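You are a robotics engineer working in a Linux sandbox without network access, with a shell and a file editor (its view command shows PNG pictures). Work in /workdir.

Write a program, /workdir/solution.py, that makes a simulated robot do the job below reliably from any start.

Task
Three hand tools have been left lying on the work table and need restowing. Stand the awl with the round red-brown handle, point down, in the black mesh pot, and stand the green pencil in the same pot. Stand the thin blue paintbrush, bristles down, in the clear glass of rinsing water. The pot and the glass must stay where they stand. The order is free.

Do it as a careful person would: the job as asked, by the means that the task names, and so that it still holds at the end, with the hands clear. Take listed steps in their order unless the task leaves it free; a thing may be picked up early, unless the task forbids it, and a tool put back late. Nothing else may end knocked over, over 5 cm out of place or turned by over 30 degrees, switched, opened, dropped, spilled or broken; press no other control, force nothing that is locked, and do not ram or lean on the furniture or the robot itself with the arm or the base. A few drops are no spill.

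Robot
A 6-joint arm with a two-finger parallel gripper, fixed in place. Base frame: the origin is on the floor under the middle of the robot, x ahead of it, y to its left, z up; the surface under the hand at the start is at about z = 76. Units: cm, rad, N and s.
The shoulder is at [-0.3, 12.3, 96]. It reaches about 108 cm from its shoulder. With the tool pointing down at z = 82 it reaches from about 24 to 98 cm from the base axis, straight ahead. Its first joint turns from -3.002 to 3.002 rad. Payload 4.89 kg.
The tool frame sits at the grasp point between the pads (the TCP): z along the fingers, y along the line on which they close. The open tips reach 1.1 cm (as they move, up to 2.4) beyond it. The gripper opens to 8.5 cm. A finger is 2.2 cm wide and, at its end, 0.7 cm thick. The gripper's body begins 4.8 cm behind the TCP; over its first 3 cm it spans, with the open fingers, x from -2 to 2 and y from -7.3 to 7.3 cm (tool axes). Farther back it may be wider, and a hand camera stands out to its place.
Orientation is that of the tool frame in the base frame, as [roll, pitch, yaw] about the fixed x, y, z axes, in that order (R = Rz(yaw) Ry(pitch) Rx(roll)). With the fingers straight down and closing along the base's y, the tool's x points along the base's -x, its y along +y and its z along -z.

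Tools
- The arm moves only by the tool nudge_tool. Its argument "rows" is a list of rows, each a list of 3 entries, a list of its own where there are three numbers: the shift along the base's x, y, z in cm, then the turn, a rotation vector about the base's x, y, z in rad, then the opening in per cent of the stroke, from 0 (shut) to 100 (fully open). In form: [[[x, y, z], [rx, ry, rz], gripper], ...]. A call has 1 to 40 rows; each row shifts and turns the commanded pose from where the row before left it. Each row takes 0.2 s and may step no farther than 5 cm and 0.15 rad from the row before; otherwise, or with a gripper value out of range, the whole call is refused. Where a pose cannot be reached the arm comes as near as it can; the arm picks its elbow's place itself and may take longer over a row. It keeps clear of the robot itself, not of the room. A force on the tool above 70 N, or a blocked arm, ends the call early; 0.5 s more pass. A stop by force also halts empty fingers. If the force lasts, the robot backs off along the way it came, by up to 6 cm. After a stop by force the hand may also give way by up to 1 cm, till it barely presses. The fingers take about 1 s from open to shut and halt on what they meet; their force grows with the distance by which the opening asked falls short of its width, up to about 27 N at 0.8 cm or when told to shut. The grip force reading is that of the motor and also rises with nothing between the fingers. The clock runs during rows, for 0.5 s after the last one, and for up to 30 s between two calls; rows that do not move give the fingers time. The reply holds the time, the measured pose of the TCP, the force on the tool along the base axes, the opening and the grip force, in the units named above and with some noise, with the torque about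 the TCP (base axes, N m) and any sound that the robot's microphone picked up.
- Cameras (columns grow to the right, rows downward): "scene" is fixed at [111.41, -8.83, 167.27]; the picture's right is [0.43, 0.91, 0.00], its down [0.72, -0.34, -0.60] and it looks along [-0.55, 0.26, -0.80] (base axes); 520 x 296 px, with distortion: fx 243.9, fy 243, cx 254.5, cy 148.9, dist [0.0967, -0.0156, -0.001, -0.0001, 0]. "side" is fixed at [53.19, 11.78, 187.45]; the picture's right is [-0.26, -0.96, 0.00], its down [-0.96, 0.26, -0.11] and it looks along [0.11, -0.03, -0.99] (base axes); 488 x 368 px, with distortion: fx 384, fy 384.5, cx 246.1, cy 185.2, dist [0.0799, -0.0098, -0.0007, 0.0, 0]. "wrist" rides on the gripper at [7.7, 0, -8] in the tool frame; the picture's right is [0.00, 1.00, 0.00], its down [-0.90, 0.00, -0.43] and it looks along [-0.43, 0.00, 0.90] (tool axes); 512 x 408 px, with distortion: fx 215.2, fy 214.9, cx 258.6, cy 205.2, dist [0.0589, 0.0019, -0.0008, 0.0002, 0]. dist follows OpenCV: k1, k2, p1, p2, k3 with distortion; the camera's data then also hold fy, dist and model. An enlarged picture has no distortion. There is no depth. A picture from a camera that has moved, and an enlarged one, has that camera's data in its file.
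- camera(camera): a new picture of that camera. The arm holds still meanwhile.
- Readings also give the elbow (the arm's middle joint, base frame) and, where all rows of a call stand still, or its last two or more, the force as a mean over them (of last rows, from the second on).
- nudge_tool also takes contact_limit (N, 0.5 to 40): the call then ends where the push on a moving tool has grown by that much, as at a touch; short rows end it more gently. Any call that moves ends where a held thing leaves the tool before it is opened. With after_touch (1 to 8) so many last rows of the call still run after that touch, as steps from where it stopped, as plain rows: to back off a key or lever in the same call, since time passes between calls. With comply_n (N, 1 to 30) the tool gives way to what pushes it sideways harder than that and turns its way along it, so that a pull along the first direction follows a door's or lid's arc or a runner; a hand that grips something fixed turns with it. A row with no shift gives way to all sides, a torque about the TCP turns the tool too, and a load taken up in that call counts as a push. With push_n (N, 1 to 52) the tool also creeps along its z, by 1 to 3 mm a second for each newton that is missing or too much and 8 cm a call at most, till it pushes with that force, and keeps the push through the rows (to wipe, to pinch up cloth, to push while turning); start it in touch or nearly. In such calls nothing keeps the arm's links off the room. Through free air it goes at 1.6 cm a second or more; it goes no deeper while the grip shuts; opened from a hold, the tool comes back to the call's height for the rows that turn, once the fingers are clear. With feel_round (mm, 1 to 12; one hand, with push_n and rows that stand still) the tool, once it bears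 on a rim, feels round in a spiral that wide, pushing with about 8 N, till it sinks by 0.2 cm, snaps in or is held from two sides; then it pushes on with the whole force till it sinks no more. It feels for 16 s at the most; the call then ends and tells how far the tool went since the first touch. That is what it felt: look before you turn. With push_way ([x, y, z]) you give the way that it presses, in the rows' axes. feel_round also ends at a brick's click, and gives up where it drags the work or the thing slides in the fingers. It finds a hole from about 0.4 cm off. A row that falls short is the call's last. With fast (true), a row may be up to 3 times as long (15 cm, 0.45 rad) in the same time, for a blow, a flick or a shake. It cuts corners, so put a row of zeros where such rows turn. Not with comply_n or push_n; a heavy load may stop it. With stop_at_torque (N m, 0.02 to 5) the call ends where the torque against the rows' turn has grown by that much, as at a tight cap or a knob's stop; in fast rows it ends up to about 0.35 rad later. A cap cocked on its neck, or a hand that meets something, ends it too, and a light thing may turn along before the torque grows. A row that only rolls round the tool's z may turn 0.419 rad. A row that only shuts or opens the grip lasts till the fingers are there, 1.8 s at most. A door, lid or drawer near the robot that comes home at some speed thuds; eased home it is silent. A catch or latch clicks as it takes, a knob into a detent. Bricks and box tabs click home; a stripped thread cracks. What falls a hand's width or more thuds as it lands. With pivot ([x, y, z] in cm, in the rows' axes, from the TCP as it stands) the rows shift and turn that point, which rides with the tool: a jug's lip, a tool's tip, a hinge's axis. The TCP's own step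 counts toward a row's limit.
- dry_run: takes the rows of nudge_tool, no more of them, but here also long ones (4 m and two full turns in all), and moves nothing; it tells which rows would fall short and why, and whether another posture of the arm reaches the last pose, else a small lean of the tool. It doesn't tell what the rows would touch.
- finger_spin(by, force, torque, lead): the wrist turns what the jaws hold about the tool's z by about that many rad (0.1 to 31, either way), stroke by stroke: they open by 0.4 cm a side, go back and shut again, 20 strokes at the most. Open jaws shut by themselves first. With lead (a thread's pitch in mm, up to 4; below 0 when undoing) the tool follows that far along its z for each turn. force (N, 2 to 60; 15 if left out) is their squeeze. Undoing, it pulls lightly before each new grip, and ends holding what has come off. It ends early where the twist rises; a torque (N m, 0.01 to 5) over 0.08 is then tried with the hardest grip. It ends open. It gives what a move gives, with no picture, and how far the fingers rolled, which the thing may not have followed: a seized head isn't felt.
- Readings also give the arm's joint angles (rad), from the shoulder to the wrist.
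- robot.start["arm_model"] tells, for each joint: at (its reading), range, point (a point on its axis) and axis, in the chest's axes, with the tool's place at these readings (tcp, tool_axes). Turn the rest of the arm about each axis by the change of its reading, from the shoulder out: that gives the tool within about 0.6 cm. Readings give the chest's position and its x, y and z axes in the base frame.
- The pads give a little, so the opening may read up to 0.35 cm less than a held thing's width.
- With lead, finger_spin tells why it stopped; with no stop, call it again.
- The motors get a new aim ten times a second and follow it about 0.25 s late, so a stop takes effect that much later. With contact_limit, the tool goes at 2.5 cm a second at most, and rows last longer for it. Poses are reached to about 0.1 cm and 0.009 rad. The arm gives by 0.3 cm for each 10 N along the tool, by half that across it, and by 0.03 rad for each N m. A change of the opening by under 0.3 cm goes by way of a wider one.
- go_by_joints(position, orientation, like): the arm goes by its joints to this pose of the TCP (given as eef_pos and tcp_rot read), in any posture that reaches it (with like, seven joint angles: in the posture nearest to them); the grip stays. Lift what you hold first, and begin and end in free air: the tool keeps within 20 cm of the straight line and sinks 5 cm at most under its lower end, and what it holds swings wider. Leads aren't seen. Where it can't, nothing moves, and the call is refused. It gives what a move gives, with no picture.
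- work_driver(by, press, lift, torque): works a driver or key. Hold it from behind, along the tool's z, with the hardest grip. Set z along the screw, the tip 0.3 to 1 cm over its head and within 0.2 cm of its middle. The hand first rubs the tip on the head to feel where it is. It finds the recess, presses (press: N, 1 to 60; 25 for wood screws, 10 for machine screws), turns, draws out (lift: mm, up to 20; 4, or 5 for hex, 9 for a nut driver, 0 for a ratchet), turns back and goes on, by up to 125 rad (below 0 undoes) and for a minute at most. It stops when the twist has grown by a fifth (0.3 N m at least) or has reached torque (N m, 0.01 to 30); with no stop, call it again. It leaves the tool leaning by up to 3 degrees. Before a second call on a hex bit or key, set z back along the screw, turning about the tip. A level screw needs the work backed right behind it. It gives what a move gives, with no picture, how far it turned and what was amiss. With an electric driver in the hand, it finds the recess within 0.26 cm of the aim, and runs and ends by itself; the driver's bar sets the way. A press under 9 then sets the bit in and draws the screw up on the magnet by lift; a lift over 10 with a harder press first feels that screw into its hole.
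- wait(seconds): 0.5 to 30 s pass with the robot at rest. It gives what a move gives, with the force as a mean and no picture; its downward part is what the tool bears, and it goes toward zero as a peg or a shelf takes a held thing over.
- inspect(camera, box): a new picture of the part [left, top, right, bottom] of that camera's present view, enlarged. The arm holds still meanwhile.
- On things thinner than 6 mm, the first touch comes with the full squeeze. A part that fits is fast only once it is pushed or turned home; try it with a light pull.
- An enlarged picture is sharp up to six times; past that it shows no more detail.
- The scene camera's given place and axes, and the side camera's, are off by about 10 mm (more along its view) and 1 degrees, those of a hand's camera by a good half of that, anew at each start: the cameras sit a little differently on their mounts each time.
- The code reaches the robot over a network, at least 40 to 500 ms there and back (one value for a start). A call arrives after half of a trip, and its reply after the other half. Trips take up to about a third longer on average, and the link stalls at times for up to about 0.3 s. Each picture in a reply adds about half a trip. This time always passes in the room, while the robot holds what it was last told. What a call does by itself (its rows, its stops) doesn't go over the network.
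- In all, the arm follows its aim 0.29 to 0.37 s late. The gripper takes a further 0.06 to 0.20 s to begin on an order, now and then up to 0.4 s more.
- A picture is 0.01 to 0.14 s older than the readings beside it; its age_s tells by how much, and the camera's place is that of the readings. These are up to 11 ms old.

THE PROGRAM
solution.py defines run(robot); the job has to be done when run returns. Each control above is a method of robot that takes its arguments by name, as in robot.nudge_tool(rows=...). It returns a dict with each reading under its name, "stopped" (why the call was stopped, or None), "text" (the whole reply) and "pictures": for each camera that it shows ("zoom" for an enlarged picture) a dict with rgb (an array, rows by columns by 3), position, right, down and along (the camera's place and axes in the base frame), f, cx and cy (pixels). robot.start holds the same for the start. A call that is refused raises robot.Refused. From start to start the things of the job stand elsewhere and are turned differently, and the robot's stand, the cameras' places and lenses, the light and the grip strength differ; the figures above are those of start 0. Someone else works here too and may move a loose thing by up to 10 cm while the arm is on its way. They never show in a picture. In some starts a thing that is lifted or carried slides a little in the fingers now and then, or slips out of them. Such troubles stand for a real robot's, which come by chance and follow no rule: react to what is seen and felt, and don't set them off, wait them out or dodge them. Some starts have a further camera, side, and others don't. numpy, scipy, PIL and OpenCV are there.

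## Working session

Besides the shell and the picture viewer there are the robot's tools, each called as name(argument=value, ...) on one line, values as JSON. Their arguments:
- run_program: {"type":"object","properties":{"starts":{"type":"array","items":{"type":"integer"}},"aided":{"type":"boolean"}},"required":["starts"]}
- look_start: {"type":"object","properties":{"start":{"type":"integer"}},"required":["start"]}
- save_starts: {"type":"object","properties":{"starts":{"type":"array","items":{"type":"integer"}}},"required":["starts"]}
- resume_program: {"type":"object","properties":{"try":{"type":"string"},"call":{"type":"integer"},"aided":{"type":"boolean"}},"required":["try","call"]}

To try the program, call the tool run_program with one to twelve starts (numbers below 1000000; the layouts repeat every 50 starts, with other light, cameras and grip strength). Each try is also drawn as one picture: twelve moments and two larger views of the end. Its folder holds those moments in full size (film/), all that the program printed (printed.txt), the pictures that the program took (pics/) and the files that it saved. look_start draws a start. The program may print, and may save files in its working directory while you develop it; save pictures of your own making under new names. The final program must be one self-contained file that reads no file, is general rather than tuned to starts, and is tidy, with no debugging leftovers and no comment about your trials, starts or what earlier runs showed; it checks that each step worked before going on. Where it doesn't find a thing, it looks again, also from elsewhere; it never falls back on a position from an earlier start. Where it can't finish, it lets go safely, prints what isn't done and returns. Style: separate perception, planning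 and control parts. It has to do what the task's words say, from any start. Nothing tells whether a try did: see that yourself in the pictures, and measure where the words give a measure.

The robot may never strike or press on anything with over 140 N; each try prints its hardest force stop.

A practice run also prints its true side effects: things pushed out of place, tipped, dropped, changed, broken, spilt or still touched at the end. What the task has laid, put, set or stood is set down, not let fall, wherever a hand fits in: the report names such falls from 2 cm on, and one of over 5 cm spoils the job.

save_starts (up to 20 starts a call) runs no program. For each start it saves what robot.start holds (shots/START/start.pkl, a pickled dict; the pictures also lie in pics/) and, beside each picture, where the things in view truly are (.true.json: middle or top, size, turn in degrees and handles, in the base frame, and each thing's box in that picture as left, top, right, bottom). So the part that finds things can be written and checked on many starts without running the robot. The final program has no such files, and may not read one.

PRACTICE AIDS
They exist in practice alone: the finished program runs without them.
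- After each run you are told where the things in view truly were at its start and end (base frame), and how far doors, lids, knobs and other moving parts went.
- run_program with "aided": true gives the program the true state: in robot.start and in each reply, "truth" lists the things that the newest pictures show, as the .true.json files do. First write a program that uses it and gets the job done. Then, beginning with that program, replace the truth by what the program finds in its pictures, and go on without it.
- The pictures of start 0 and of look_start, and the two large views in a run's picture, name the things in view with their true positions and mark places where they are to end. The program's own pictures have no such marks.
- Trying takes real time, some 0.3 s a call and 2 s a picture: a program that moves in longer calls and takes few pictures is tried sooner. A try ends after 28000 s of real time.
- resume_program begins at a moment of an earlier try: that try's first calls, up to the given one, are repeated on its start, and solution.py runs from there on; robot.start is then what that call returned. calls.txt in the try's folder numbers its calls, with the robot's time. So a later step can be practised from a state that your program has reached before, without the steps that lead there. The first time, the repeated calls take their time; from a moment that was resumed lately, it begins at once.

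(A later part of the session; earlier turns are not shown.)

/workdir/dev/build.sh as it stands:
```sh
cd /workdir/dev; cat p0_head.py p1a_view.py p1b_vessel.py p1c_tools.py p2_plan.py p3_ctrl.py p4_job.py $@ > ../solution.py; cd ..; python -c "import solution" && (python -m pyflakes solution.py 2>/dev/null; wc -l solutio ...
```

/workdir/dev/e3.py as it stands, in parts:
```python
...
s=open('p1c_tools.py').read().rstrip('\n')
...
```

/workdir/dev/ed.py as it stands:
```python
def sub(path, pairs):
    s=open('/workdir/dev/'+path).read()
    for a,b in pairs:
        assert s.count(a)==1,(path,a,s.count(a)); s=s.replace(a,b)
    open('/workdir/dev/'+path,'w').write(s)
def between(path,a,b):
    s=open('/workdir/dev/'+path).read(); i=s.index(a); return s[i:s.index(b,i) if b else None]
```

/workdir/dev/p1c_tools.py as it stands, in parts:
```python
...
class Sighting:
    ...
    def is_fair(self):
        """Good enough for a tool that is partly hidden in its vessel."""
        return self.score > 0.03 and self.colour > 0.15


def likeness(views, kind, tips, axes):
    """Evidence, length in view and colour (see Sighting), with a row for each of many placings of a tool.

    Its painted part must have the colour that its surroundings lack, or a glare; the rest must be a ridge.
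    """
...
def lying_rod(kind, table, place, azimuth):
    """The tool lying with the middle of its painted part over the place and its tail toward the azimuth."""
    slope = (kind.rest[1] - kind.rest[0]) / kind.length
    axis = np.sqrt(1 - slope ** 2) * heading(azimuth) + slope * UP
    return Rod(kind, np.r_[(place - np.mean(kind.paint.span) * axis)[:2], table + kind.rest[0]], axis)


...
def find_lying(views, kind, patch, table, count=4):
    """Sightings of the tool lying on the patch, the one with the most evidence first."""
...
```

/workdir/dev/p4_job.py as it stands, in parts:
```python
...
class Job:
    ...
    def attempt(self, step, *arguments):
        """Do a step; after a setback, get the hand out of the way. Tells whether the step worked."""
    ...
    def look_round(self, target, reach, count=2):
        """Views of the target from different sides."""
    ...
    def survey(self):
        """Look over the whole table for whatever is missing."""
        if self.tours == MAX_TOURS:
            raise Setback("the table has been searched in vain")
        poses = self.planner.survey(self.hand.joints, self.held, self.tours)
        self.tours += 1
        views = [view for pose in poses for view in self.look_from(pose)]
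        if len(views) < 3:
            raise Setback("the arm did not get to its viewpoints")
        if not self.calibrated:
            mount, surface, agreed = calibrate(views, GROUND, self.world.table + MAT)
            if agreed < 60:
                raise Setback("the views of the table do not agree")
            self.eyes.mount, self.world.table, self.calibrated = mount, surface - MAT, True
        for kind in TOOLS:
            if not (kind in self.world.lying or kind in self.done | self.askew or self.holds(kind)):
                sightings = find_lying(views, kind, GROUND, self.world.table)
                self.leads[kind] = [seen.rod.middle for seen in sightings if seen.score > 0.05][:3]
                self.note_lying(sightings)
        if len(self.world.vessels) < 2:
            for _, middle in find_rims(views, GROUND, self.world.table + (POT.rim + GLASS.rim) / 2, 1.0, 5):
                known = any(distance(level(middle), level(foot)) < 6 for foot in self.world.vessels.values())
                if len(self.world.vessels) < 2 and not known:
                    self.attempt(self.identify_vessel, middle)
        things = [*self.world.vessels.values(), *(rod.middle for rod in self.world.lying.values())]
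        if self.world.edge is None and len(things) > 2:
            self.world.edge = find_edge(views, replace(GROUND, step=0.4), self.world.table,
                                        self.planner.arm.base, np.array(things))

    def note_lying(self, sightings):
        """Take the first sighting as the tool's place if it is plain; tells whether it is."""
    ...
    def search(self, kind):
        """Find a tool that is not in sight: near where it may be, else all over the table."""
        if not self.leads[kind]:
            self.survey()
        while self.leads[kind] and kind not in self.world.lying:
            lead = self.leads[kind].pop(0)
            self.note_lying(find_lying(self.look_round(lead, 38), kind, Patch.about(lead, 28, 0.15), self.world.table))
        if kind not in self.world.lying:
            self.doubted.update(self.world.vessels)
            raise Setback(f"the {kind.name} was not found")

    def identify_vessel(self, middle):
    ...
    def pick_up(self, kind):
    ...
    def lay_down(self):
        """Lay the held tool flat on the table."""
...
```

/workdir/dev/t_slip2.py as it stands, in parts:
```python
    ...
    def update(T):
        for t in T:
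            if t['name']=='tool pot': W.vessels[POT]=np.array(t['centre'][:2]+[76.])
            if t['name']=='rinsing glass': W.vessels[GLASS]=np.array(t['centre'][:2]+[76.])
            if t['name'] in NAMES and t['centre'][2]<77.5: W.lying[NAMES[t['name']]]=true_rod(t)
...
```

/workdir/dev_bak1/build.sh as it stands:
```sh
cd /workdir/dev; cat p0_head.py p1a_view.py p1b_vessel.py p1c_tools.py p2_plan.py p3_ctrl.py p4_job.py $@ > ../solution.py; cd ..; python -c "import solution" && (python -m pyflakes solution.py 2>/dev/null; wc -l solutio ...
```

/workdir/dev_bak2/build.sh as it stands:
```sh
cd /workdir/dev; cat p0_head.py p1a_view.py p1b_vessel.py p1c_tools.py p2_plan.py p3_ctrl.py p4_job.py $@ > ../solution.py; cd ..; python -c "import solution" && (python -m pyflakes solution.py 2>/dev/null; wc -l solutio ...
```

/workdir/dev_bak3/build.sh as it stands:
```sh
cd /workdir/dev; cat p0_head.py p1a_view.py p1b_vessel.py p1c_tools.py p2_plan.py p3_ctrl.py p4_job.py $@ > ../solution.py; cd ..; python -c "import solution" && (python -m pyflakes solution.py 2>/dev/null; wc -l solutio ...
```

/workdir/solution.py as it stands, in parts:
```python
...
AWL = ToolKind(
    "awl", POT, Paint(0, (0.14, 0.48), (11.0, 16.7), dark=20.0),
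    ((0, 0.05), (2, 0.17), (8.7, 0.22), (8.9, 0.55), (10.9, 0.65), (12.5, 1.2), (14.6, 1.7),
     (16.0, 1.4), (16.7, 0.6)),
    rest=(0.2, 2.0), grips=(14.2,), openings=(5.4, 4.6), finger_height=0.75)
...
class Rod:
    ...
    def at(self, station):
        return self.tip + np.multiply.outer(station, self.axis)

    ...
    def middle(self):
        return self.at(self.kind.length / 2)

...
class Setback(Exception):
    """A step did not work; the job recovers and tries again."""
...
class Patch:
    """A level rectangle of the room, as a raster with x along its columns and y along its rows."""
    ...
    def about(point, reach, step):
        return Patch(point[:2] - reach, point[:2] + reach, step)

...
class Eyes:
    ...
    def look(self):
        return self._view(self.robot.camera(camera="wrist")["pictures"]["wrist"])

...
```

```bash
cd /workdir; cp solution.py dev_bak3/solution_run021.py; cd dev; python - <<'E'
from ed import *
sub('p4_job.py',[
('''            lead = self.leads[kind].pop(0)
            self.note_lying(find_lying(self.look_round(lead, 38), kind, Patch.about(lead, 28, 0.15), self.world.table))
        if kind not in self.world.lying:
            self.doubted.update(self.world.vessels)
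            raise Setback(f"the {kind.name} was not found")
''','''            self.follow_lead(kind, self.leads[kind].pop(0))
        if kind not in self.world.lying:
            self.doubted.update(self.world.vessels)
            raise Setback(f"the {kind.name} was not found")

    def follow_lead(self, kind, lead):
        """Look for the tool round a place, and then from close by at what is like it, but not plainly so."""
        for reach, spread in ((38, 28), (25, 10)):
            sightings = find_lying(self.look_round(lead, reach), kind, Patch.about(lead, spread, 0.15),
                                   self.world.table)
            if self.note_lying(sightings) or not sightings or not sightings[0].is_lead:
                return
            lead = sightings[0].rod.at(np.mean(kind.paint.span))
'''),
('if seen.score > 0.05][:3]','if seen.is_lead][:3]')])
sub('p1c_tools.py',[('''        return self.score > 0.03 and self.colour > 0.15
''','''        return self.score > 0.03 and self.colour > 0.15

    @property
    def is_lead(self):
        """Good enough to be worth a closer look."""
        return self.score > 0.05
''')])
E
cat > t_lead.py <<'E'


def run(robot):
    job = Job(robot); job.survey(); W = job.world
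    sg = lambda S: [f"{s.score:.2f}/{s.colour:.2f} ev {s.evidence:.1f} at {s.rod.middle[:2].round()}" for s in S[:1]]
    def probe(tag, lead):
        far = find_lying(job.look_round(lead, 38), AWL, Patch.about(lead, 10, 0.15), W.table)
        if far: lead = far[0].rod.at(13.85)
        near = find_lying(job.look_round(lead, 25), AWL, Patch.about(lead, 10, 0.15), W.table)
        print(tag, 'far', sg(far), 'near', sg(near)); return near or far
    awl = W.lying[AWL].middle.copy()
    job.attempt(probe, 'spool', awl + (-18.1, 33.8, 0))
    rs = np.random.RandomState(int(awl[0] * 1000) % 9973)
    for tag, place in (('cards', awl + (-46.5, 28, 0)), ('dark', awl + (-30, -4, 0))):
        def move():
            job.pick_up(AWL)
            job.homes[AWL] = lying_rod(AWL, W.table, place, rs.uniform(0.8, 2.6)); job.lay_down()
            S = probe(tag, job.leads[AWL][0]); W.lying[AWL] = S[0].rod
        if not job.attempt(move): break
E
cd ..; grep -n "def laying" -A24 dev/p2_plan.py; sh dev/build.sh t_lead.py
```

```text
362:    def laying(self, held, place, q_now):
363-        """Poses over and at a free spot for the held tool, as near as may be to a place where it lay."""
364-        kind, options = held.kind, []
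365-        shifts = [np.zeros(3)] + [far * heading(way * np.pi / 4) for far, way in product((5, 10, 16), range(8))]
366-        for shift, swing, side in product(shifts, (0, np.pi), (1, -1)):
367-            rod = place.swung(kind.length / 2, swing).shifted(shift)
368-            pose = holding(held, rod, side * unit(np.cross(UP, rod.axis)))
369-            pose = pose.shifted(max(0.0, -self.load_height(pose, 1.0, None)) * UP)
370-            hover, room = self.column(pose, kind.openings[0])
371-            room = min(room, self.gap(rod.spheres()) - 1, self.gap_to_lying(rod.spheres()) - 1)
372-            if pose.rot[2, 2] < -0.5 and room > 0.6:
373-                options.append((np.linalg.norm(shift) / 4 + max(0.0, 3 - room) + 0.3 * self.exposure(rod)
374-                                + max(self.strain(pose, q_now), self.strain(hover, q_now)), (hover, pose)))
375-        return cheapest(options, f"there is no room to lay the {kind.name} down")
376-
377-    # ---- standing up
378-
379-    def stand(self, held, slot):
380-        """Hand poses that bring the held tool into the slot."""
381-        kind, vessel = held.kind, held.kind.vessel
382-        out, side = heading(slot.azimuth), heading(slot.azimuth + np.pi / 2)
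383-        foot = self.world.vessels[vessel] + slot.offset * side
384-        mouth, depth = foot + vessel.height * UP, vessel.height - vessel.floor
385-        margin = 0.8 if kind.is_thin else 1.5   # a round handle leaves the tip's place in more doubt
386-        low = np.sqrt((vessel.floor_radius - kind.radius(0.5) - margin) ** 2 - slot.offset ** 2)
1715 solution.py
```

run_program(starts=[34,20,78,80,86,123], aided=true)

```text
start 34: the program ran to its end; ended at 248 s after 110 calls; force stops 0; side effects: none; picture: runs/022_start34/film.png
truly, at the start (base frame, cm): awl middle [90.9, 24.5, 77.1], turned -60.0 degrees; tool pot middle [36.0, 32.2, 80.9], turned -16.0 degrees; art brush middle [81.3, 4.3, 76.5], turned 132.0 degrees; rinsing glass middle [79.8, -15.7, 80.6], turned 118.0 degrees; pencil middle [66.0, -14.1, 76.4], turned 135.0 degrees
truly, at the end (base frame, cm): awl middle [62.6, 15.7, 76.9], turned -69.0 degrees; tool pot middle [36.0, 32.2, 80.9], turned -16.0 degrees; art brush middle [81.3, 4.3, 76.5], turned 132.0 degrees; rinsing glass middle [79.8, -15.7, 80.6], turned 118.0 degrees; pencil middle [66.0, -14.1, 76.4], turned 135.0 degrees; curved needle middle [81.1, 10.6, 76.3], turned 129.0 degrees; yellow thread middle [82.8, 18.7, 76.3]; yellow thread tail middle [85.9, 18.5, 76.2]; red thread middle [86.2, 15.4, 76.3]; curved needle middle [86.9, 13.8, 76.3], turned 51.0 degrees; red thread tail middle [86.9, 13.3, 76.3]; steel pick middle [93.3, 26.3, 76.4], turned -73.0 degrees; blank board middle [49.1, 52.0, 76.1], turned 47.0 degrees; thread roll middle [72.7, 54.8, 78.3], turned -33.0 degrees
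spool far ['-0.05/0.20 ev -1.9 at [67. 52.]'] near ['-0.03/0.27 ev -1.2 at [67. 54.]']
cards far ['0.12/0.39 ev 4.7 at [45. 48.]'] near ['0.22/0.55 ev 7.5 at [44. 48.]']
dark far ['0.35/0.69 ev 13.2 at [62. 16.]'] near ['0.39/0.72 ev 14.9 at [62. 16.]']

start 20: the program ran to its end; ended at 202 s after 110 calls; force stops 0; side effects: none; picture: runs/022_start20/film.png
truly, at the start (base frame, cm): awl middle [90.9, 31.6, 77.1], turned -60.0 degrees; tool pot middle [43.5, 16.8, 80.9], turned -146.0 degrees; art brush middle [76.1, 2.4, 76.5], turned -135.0 degrees; rinsing glass middle [89.2, -25.3, 80.6], turned -90.0 degrees; pencil middle [61.2, 2.2, 76.4], turned 140.0 degrees
truly, at the end (base frame, cm): awl middle [61.2, 22.4, 76.9], turned -84.0 degrees; tool pot middle [43.5, 16.8, 80.9], turned -146.0 degrees; art brush middle [76.1, 2.4, 76.5], turned -135.0 degrees; rinsing glass middle [89.2, -25.3, 80.6], turned -90.0 degrees; pencil middle [61.2, 2.2, 76.4], turned 140.0 degrees; yellow thread middle [82.8, 25.8, 76.3]; yellow thread tail middle [85.9, 25.5, 76.2]; red thread middle [86.2, 22.5, 76.3]; red thread tail middle [86.9, 20.3, 76.3]; steel pick middle [93.3, 33.4, 76.4], turned -73.0 degrees; blank board middle [49.1, 59.1, 76.1], turned 47.0 degrees; craft mat middle [100.6, 29.7, 76.1], turned -45.0 degrees
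spool far ['-0.05/0.18 ev -1.7 at [72. 66.]'] near ['-0.02/0.44 ev -0.6 at [67. 64.]']
cards far ['0.16/0.50 ev 6.2 at [46. 55.]'] near ['0.23/0.62 ev 8.2 at [46. 55.]']
dark far ['0.34/0.70 ev 12.9 at [61. 23.]'] near ['0.39/0.78 ev 13.7 at [61. 22.]']

start 78: the program ran to its end; ended at 228 s after 111 calls; force stops 0; side effects: none; picture: runs/022_start78/film.png
truly, at the start (base frame, cm): awl middle [90.9, 31.6, 77.1], turned -60.0 degrees; tool pot middle [55.6, 28.2, 80.9], turned -3.0 degrees; art brush middle [77.6, 2.7, 76.5], turned -125.0 degrees; rinsing glass middle [99.4, -10.7, 80.6], turned -132.0 degrees; pencil middle [54.8, 4.9, 76.4], turned 151.0 degrees
truly, at the end (base frame, cm): awl middle [69.3, 23.9, 76.9], turned 135.0 degrees; tool pot middle [55.6, 28.2, 80.9], turned -3.0 degrees; art brush middle [77.6, 2.7, 76.5], turned -125.0 degrees; rinsing glass middle [99.4, -10.7, 80.6], turned -132.0 degrees; pencil middle [54.8, 4.9, 76.4], turned 151.0 degrees; curved needle middle [81.1, 17.6, 76.3], turned 129.0 degrees; yellow thread middle [82.8, 25.8, 76.3]; red thread middle [86.2, 22.5, 76.3]; red thread tail middle [86.9, 20.3, 76.3]; curved needle middle [86.9, 20.9, 76.3], turned 51.0 degrees; yellow thread tail middle [85.9, 25.5, 76.2]; steel pick middle [93.3, 33.4, 76.4], turned -73.0 degrees; craft mat middle [100.6, 29.7, 76.1], turned -45.0 degrees; practice board middle [100.7, 39.4, 76.3], turned -120.0 degrees
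spool far ['-0.05/0.21 ev -1.8 at [67. 58.]'] near ['-0.02/0.33 ev -0.6 at [67. 61.]']
cards far ['0.37/0.74 ev 14.1 at [41. 50.]'] near ['0.39/0.77 ev 14.7 at [41. 50.]']
dark far ['0.33/0.45 ev 12.6 at [69. 24.]'] near ['0.35/0.68 ev 12.1 at [69. 24.]']

start 80: the program ran to its end; ended at 212 s after 110 calls; force stops 0; side effects: none; picture: runs/022_start80/film.png
truly, at the start (base frame, cm): awl middle [94.4, 28.1, 77.1], turned -60.0 degrees; tool pot middle [49.1, 22.7, 80.9], turned 98.0 degrees; art brush middle [74.2, -8.3, 76.5], turned 64.0 degrees; rinsing glass middle [87.8, -17.9, 80.6], turned 61.0 degrees; pencil middle [61.7, -0.8, 76.4], turned -30.0 degrees
truly, at the end (base frame, cm): awl middle [66.9, 19.5, 76.9], turned 122.0 degrees; tool pot middle [49.1, 22.7, 80.9], turned 98.0 degrees; art brush middle [74.2, -8.3, 76.5], turned 64.0 degrees; rinsing glass middle [87.8, -17.9, 80.6], turned 61.0 degrees; pencil middle [61.7, -0.8, 76.4], turned -30.0 degrees; curved needle middle [84.7, 14.1, 76.3], turned 129.0 degrees; yellow thread middle [86.3, 22.2, 76.3]; red thread middle [89.7, 19.0, 76.3]; yellow thread tail middle [89.4, 22.0, 76.2]; red thread tail middle [90.5, 16.8, 76.3]; curved needle middle [90.5, 17.3, 76.3], turned 51.0 degrees; steel pick middle [96.8, 29.8, 76.4], turned -73.0 degrees; craft mat middle [104.1, 26.2, 76.1], turned -45.0 degrees; practice board middle [104.2, 35.9, 76.3], turned -120.0 degrees
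spool far ['-0.00/0.52 ev -0.1 at [71. 61.]'] near ['-0.03/0.30 ev -1.2 at [71. 58.]']
cards far ['0.20/0.54 ev 7.6 at [48. 51.]'] near ['0.25/0.61 ev 8.9 at [47. 51.]']
dark far ['0.36/0.50 ev 13.5 at [67. 19.]'] near ['0.35/0.56 ev 12.3 at [67. 19.]']

start 86: the program ran to its end; ended at 230 s after 112 calls; force stops 0; side effects: none; picture: runs/022_start86/film.png
truly, at the start (base frame, cm): awl middle [94.4, 28.0, 77.1], turned -60.0 degrees; tool pot middle [55.7, 18.2, 80.9], turned 170.0 degrees; art brush middle [70.5, 18.9, 76.5], turned -34.0 degrees; rinsing glass middle [85.0, 2.5, 80.6], turned -72.0 degrees; pencil middle [67.2, 0.4, 76.4], turned 84.0 degrees
truly, at the end (base frame, cm): awl middle [53.5, 27.2, 76.9], turned -132.0 degrees; tool pot middle [55.7, 18.2, 80.9], turned 170.0 degrees; art brush middle [70.5, 18.9, 76.5], turned -34.0 degrees; rinsing glass middle [85.0, 2.5, 80.6], turned -72.0 degrees; pencil middle [67.2, 0.4, 76.4], turned 84.0 degrees; blank board middle [52.7, 55.5, 76.1], turned 47.0 degrees; yellow thread middle [86.3, 22.2, 76.3]; thread roll middle [76.3, 58.3, 78.3], turned -33.0 degrees; blank board middle [46.0, 62.9, 76.1], turned 42.0 degrees; yellow thread tail middle [89.4, 22.0, 76.2]; red thread middle [89.7, 18.9, 76.3]; red thread tail middle [90.5, 16.8, 76.3]; steel pick middle [96.8, 29.8, 76.4], turned -73.0 degrees
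spool far ['-0.02/0.59 ev -0.6 at [81. 54.]'] near ['-0.02/0.25 ev -0.7 at [71. 58.]']
cards far ['0.19/0.49 ev 7.1 at [48. 52.]'] near ['0.28/0.63 ev 9.7 at [48. 51.]']
dark far ['0.39/0.71 ev 14.8 at [54. 27.]'] near ['0.39/0.70 ev 14.8 at [54. 27.]']

start 123: the program ran to its end; ended at 235 s after 110 calls; force stops 0; side effects: none; picture: runs/022_start123/film.png
truly, at the start (base frame, cm): awl middle [94.4, 28.1, 77.1], turned -60.0 degrees; tool pot middle [47.4, 40.9, 80.9], turned 31.0 degrees; art brush middle [59.9, 6.5, 76.5], turned 146.0 degrees; rinsing glass middle [80.8, -20.0, 80.6], turned -13.0 degrees; pencil middle [88.8, 3.3, 76.4], turned -41.0 degrees
truly, at the end (base frame, cm): awl middle [63.3, 18.7, 76.9], turned -99.0 degrees; tool pot middle [47.4, 40.9, 80.9], turned 31.0 degrees; art brush middle [59.9, 6.5, 76.5], turned 146.0 degrees; rinsing glass middle [80.8, -20.0, 80.6], turned -13.0 degrees; pencil middle [88.8, 3.3, 76.4], turned -41.0 degrees; yellow thread middle [86.3, 22.2, 76.3]; curved needle middle [84.7, 14.1, 76.3], turned 129.0 degrees; yellow thread tail middle [89.4, 22.0, 76.2]; red thread middle [89.7, 19.0, 76.3]; red thread tail middle [90.5, 16.8, 76.3]; red thread end middle [75.3, 52.5, 76.3]; blank board middle [52.7, 55.5, 76.1], turned 47.0 degrees; steel pick middle [96.8, 29.8, 76.4], turned -73.0 degrees; thread roll middle [76.3, 58.3, 78.3], turned -33.0 degrees
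spool far ['-0.04/0.19 ev -1.7 at [82. 66.]'] near ['0.06/0.53 ev 1.7 at [71. 58.]']
cards far ['0.25/0.47 ev 9.4 at [51. 53.]'] near ['0.28/0.56 ev 10.6 at [52. 53.]']
dark far ['0.36/0.65 ev 13.6 at [63. 19.]'] near ['0.38/0.71 ev 13.5 at [63. 19.]']
```

```bash
cd /workdir; sh dev/build.sh; diff dev_bak3/solution_run021.py solution.py; awk 'length>120' solution.py | wc -l; awk '/camera/{n++; if(n>=30 && n<=34) print "cam#"n, $0}' runs/021_start34/calls.txt; sed -n 140,160p runs/021_start34/calls.txt | tr '\n' ';'
```

```text
1696 solution.py
520a521,525
>     @property
>     def is_lead(self):
>         """Good enough to be worth a closer look."""
>         return self.score > 0.05
> 
1405c1410
<                 self.leads[kind] = [seen.rod.middle for seen in sightings if seen.score > 0.05][:3]
---
>                 self.leads[kind] = [seen.rod.middle for seen in sightings if seen.is_lead][:3]
1431,1432c1436
<             lead = self.leads[kind].pop(0)
<             self.note_lying(find_lying(self.look_round(lead, 38), kind, Patch.about(lead, 28, 0.15), self.world.table))
---
>             self.follow_lead(kind, self.leads[kind].pop(0))
1435a1440,1448
> 
>     def follow_lead(self, kind, lead):
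>         """Look for the tool round a place, and then from close by at what is like it, but not plainly so."""
>         for reach, spread in ((38, 28), (25, 10)):
>             sightings = find_lying(self.look_round(lead, reach), kind, Patch.about(lead, spread, 0.15),
>                                    self.world.table)
>             if self.note_lying(sightings) or not sightings or not sightings[0].is_lead:
>                 return
>             lead = sightings[0].rod.at(np.mean(kind.paint.span))
0
cam#30 133 299.1 s camera
cam#31 138 314.4 s camera
cam#32 143 325.7 s camera
cam#33 155 346.2 s camera
cam#34 158 351.6 s camera
140 316.9 s nudge_tool;141 323.1 s nudge_tool;142 325.3 s nudge_tool;143 325.7 s camera;144 327.8 s nudge_tool;145 328.2 s dry_run;146 330.3 s nudge_tool;147 330.7 s dry_run;148 334.7 s nudge_tool;149 336.6 s wait;150 338.2 s nudge_tool;151 341.2 s nudge_tool;152 343.2 s nudge_tool;153 343.6 s dry_run;154 345.8 s nudge_tool;155 346.2 s camera;156 346.9 s dry_run;157 351.3 s nudge_tool;158 351.6 s camera;159 355.2 s wait;160 355.7 s dry_run;
```

resume_program(try="021_start34", call=158, aided=false)

```text
start 34: the program ran to its end; ended at 575 s after 101 calls; force stops 0; side effects: none; picture: runs/023_start34/film.png
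truly, at the start (base frame, cm): awl middle [90.9, 24.5, 77.1], turned -60.0 degrees; tool pot middle [36.0, 32.2, 80.9], turned -16.0 degrees; art brush middle [81.3, 4.3, 76.5], turned 132.0 degrees; rinsing glass middle [79.8, -15.7, 80.6], turned 118.0 degrees; pencil middle [66.0, -14.1, 76.4], turned 135.0 degrees
truly, at the end (base frame, cm): awl middle [36.6, 31.6, 83.3], turned 134.0 degrees; tool pot middle [36.0, 32.2, 80.9], turned -16.0 degrees; art brush middle [83.5, -14.8, 86.1], turned -164.0 degrees; rinsing glass middle [79.8, -15.7, 80.6], turned 118.0 degrees; pencil middle [34.7, 33.4, 83.6], turned 116.0 degrees
Done: the pencil in the mesh pot
Done: the paintbrush in the glass
Done: the awl in the mesh pot
```

run_program(starts=[40,41,42,43,44,45,46,47,48,49], aided=false)

```text
start 40: the program ran to its end; ended at 373 s after 173 calls; force stops 0; side effects: none; picture: runs/024_start40/film.png
truly, at the start (base frame, cm): awl middle [87.3, 28.0, 77.1], turned -60.0 degrees; tool pot middle [60.8, 19.7, 80.9], turned 126.0 degrees; art brush middle [82.4, -7.6, 76.5], turned -18.0 degrees; rinsing glass middle [81.5, -25.7, 80.6], turned -53.0 degrees; pencil middle [55.4, 2.3, 76.4], turned 116.0 degrees
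truly, at the end (base frame, cm): awl middle [60.8, 20.7, 83.4], turned -76.0 degrees; tool pot middle [60.8, 19.7, 80.9], turned 126.0 degrees; art brush middle [84.1, -23.0, 86.1], turned -134.0 degrees; rinsing glass middle [81.5, -25.7, 80.6], turned -53.0 degrees; pencil middle [59.4, 20.7, 83.6], turned -65.0 degrees
Done: the pencil in the mesh pot
Done: the paintbrush in the glass
Done: the awl in the mesh pot

start 41: the program ran to its end; ended at 302 s after 171 calls; force stops 0; side effects: none; picture: runs/024_start41/film.png
truly, at the start (base frame, cm): awl middle [90.9, 31.6, 77.1], turned -60.0 degrees; tool pot middle [34.6, 38.1, 80.9], turned 87.0 degrees; art brush middle [64.8, -1.3, 76.5], turned -49.0 degrees; rinsing glass middle [76.3, -15.5, 80.6], turned 27.0 degrees; pencil middle [63.6, 15.9, 76.4], turned 111.0 degrees
truly, at the end (base frame, cm): awl middle [34.6, 39.1, 83.4], turned -76.0 degrees; tool pot middle [34.6, 38.1, 80.9], turned 87.0 degrees; art brush middle [78.2, -12.2, 86.1], turned -121.0 degrees; rinsing glass middle [76.3, -15.5, 80.6], turned 27.0 degrees; pencil middle [33.2, 39.2, 83.7], turned 116.0 degrees
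Done: the pencil in the mesh pot
Done: the paintbrush in the glass
Done: the awl in the mesh pot

start 42: the program ran to its end; ended at 351 s after 171 calls; force stops 0; side effects: none; picture: runs/024_start42/film.png
truly, at the start (base frame, cm): awl middle [94.4, 28.0, 77.1], turned -60.0 degrees; tool pot middle [60.1, 3.3, 80.9], turned 39.0 degrees; art brush middle [68.9, 17.8, 76.5], turned 137.0 degrees; rinsing glass middle [99.6, -16.8, 80.6], turned -99.0 degrees; pencil middle [72.6, -11.4, 76.4], turned 167.0 degrees
truly, at the end (base frame, cm): awl middle [60.2, 4.4, 83.4], turned -130.0 degrees; tool pot middle [60.1, 3.2, 80.9], turned 39.0 degrees; art brush middle [100.4, -13.1, 86.1], turned -106.0 degrees; rinsing glass middle [99.6, -16.8, 80.6], turned -99.0 degrees; pencil middle [61.7, 3.8, 83.6], turned -138.0 degrees; red thread tail middle [90.5, 16.8, 76.3]; red thread middle [89.7, 18.9, 76.3]; yellow thread tail middle [89.4, 22.0, 76.2]; yellow thread middle [86.3, 22.2, 76.3]; stitched sample middle [117.2, 11.5, 76.5], turned -118.0 degrees
Done: the pencil in the mesh pot
Done: the paintbrush in the glass
Done: the awl in the mesh pot

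start 43: the program ran to its end; ended at 336 s after 195 calls; force stops 0; side effects: none; picture: runs/024_start43/film.png
truly, at the start (base frame, cm): awl middle [87.3, 28.0, 77.1], turned -60.0 degrees; tool pot middle [40.9, 18.2, 80.9], turned 118.0 degrees; art brush middle [52.3, 7.6, 76.5], turned 61.0 degrees; rinsing glass middle [89.3, -15.8, 80.6], turned 114.0 degrees; pencil middle [67.9, -3.4, 76.4], turned 50.0 degrees; yellow thread middle [79.2, 22.2, 76.3]
truly, at the end (base frame, cm): awl middle [41.4, 19.0, 83.4], turned -118.0 degrees; tool pot middle [40.9, 18.1, 80.9], turned 118.0 degrees; art brush middle [88.5, -19.4, 86.1], turned 77.0 degrees; rinsing glass middle [89.3, -15.8, 80.6], turned 114.0 degrees; pencil middle [40.3, 20.0, 83.7], turned 74.0 degrees; red thread tail middle [83.4, 16.8, 76.3]; red thread middle [82.6, 18.9, 76.3]; yellow thread middle [79.2, 22.2, 76.3]
Setback: a move did not arrive (stopped in row 8: the held thing left the tool; the commanded pose is now the measured one)
The paintbrush has left the fingers
Done: the pencil in the mesh pot
Done: the paintbrush in the glass
Done: the awl in the mesh pot

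start 44: the program ran to its end; ended at 308 s after 173 calls; force stops 0; side effects: none; picture: runs/024_start44/film.png
truly, at the start (base frame, cm): awl middle [87.3, 28.0, 77.1], turned -60.0 degrees; tool pot middle [37.5, 36.1, 80.9], turned 157.0 degrees; art brush middle [56.2, 15.6, 76.5], turned 179.0 degrees; rinsing glass middle [65.7, 1.6, 80.6], turned -154.0 degrees; pencil middle [41.3, 9.9, 76.4], turned 155.0 degrees; blank board middle [45.6, 55.5, 76.1], turned 47.0 degrees; blank board middle [38.9, 62.9, 76.1], turned 42.0 degrees
truly, at the end (base frame, cm): awl middle [37.0, 36.9, 83.3], turned -54.0 degrees; tool pot middle [37.6, 36.1, 80.9], turned 157.0 degrees; art brush middle [69.2, 0.4, 86.2], turned 165.0 degrees; rinsing glass middle [65.7, 1.6, 80.6], turned -154.0 degrees; pencil middle [35.7, 36.4, 83.6], turned -42.0 degrees; red thread tail middle [83.4, 16.8, 76.3]; red thread middle [82.6, 18.9, 76.3]; yellow thread middle [79.2, 22.2, 76.3]; yellow thread tail middle [82.3, 22.0, 76.2]
Done: the pencil in the mesh pot
Done: the paintbrush in the glass
Done: the awl in the mesh pot

start 45: the program ran to its end; ended at 357 s after 191 calls; force stops 0; side effects: none; picture: runs/024_start45/film.png
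truly, at the start (base frame, cm): awl middle [90.9, 31.6, 77.1], turned -60.0 degrees; tool pot middle [47.7, 20.7, 80.9], turned 145.0 degrees; art brush middle [65.5, 18.5, 76.5], turned 140.0 degrees; rinsing glass middle [85.9, -1.3, 80.6], turned 27.0 degrees; pencil middle [68.0, 1.5, 76.4], turned -77.0 degrees
truly, at the end (base frame, cm): awl middle [48.6, 21.4, 83.4], turned -116.0 degrees; tool pot middle [47.7, 20.7, 80.9], turned 145.0 degrees; art brush middle [87.8, -4.5, 86.2], turned 120.0 degrees; rinsing glass middle [85.9, -1.3, 80.6], turned 27.0 degrees; pencil middle [47.6, 22.5, 83.6], turned 74.0 degrees; red thread tail middle [86.9, 20.3, 76.3]; red thread middle [86.2, 22.5, 76.3]; yellow thread tail middle [85.9, 25.5, 76.2]; yellow thread middle [82.8, 25.8, 76.3]; craft mat middle [100.6, 29.7, 76.1], turned -45.0 degrees; steel pick middle [93.3, 33.4, 76.4], turned -73.0 degrees; stitched sample middle [113.7, 15.1, 76.5], turned -118.0 degrees
Setback: the pencil is not between the fingers
Done: the pencil in the mesh pot
Done: the paintbrush in the glass
Done: the awl in the mesh pot

start 46: the program ran to its end; ended at 343 s after 172 calls; force stops 0; side effects: none; picture: runs/024_start46/film.png
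truly, at the start (base frame, cm): awl middle [87.3, 28.1, 77.1], turned -60.0 degrees; tool pot middle [35.0, 32.5, 80.9], turned 140.0 degrees; art brush middle [75.2, 2.9, 76.5], turned 160.0 degrees; rinsing glass middle [56.9, -1.8, 80.6], turned 179.0 degrees; pencil middle [54.2, 18.4, 76.4], turned 43.0 degrees
truly, at the end (base frame, cm): awl middle [33.9, 32.9, 83.4], turned -57.0 degrees; tool pot middle [35.0, 32.4, 80.9], turned 140.0 degrees; art brush middle [59.4, 0.9, 86.1], turned -135.0 degrees; rinsing glass middle [56.9, -1.8, 80.6], turned 179.0 degrees; pencil middle [34.8, 34.1, 83.6], turned 113.0 degrees; curved needle middle [77.6, 14.1, 76.3], turned 129.0 degrees
Done: the pencil in the mesh pot
Done: the paintbrush in the glass
Done: the awl in the mesh pot

start 47: the program ran to its end; ended at 314 s after 164 calls; force stops 0; side effects: none; picture: runs/024_start47/film.png
truly, at the start (base frame, cm): awl middle [90.9, 31.6, 77.1], turned -60.0 degrees; tool pot middle [54.8, 30.6, 80.9], turned -169.0 degrees; art brush middle [62.5, 6.8, 76.5], turned -42.0 degrees; rinsing glass middle [95.3, -14.0, 80.6], turned -142.0 degrees; pencil middle [78.8, -10.8, 76.4], turned -104.0 degrees
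truly, at the end (base frame, cm): awl middle [54.9, 31.7, 83.4], turned -68.0 degrees; tool pot middle [54.9, 30.6, 80.9], turned -169.0 degrees; art brush middle [65.7, 10.5, 76.5], turned -42.0 degrees; rinsing glass middle [95.3, -14.0, 80.6], turned -142.0 degrees; pencil middle [53.3, 31.2, 83.6], turned -53.0 degrees; red thread tail middle [86.9, 20.3, 76.3]; red thread middle [86.2, 22.5, 76.3]
Setback: there is no way into the glass
Setback: there is no way into the glass
Setback: there is no way into the glass
Setback: there is no way into the glass
Setback: there is no way into the glass
Setback: there is no way into the glass
Setback: there is no way into the glass
Setback: there is no way into the glass
Setback: there is no way into the glass
Setback: there is no way into the glass
Done: the pencil in the mesh pot
NOT DONE: the paintbrush in the glass
Done: the awl in the mesh pot

start 48: the program ran to its end; ended at 424 s after 209 calls; force stops 0; side effects: none; picture: runs/024_start48/film.png
truly, at the start (base frame, cm): awl middle [90.9, 31.6, 77.1], turned -60.0 degrees; tool pot middle [32.7, 33.0, 80.9], turned 98.0 degrees; art brush middle [51.0, 22.9, 76.5], turned 10.0 degrees; rinsing glass middle [60.2, 2.7, 80.6], turned -79.0 degrees; pencil middle [70.6, 12.1, 76.4], turned 137.0 degrees
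truly, at the end (base frame, cm): awl middle [33.6, 33.2, 83.4], turned -173.0 degrees; tool pot middle [32.7, 33.0, 80.9], turned 98.0 degrees; art brush middle [62.6, 5.6, 86.1], turned -130.0 degrees; rinsing glass middle [60.2, 2.7, 80.6], turned -79.0 degrees; pencil middle [34.2, 31.9, 83.6], turned 176.0 degrees; curved needle middle [81.1, 17.6, 76.3], turned 129.0 degrees
Setback: the pencil is no longer held
The pencil has left the fingers
Done: the pencil in the mesh pot
Done: the paintbrush in the glass
Done: the awl in the mesh pot

start 49: the program ran to its end; ended at 465 s after 262 calls; force stops 0; side effects: none; picture: runs/024_start49/film.png
truly, at the start (base frame, cm): awl middle [90.9, 24.5, 77.1], turned -60.0 degrees; tool pot middle [40.8, 36.0, 80.9], turned -141.0 degrees; art brush middle [65.0, 14.9, 76.5], turned -66.0 degrees; rinsing glass middle [89.7, -32.2, 80.6], turned -122.0 degrees; pencil middle [71.2, -1.7, 76.4], turned 45.0 degrees
truly, at the end (base frame, cm): awl middle [40.3, 36.9, 83.4], turned -48.0 degrees; tool pot middle [40.7, 36.0, 80.9], turned -141.0 degrees; art brush middle [91.7, -29.1, 86.1], turned -121.0 degrees; rinsing glass middle [89.7, -32.2, 80.6], turned -122.0 degrees; pencil middle [42.3, 35.1, 83.6], turned -8.0 degrees
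Setback: the pencil is no longer held
The pencil has left the fingers
Setback: a move did not arrive (stopped in row 5: the held thing left the tool; the commanded pose is now the measured one)
The pencil has left the fingers
Setback: a move did not arrive (stopped in row 5: the held thing left the tool; the commanded pose is now the measured one)
The pencil has left the fingers
Setback: a move did not arrive (stopped in row 4: the held thing left the tool; the commanded pose is now the measured one)
The pencil has left the fingers
Done: the pencil in the mesh pot
Done: the paintbrush in the glass
Done: the awl in the mesh pot
```

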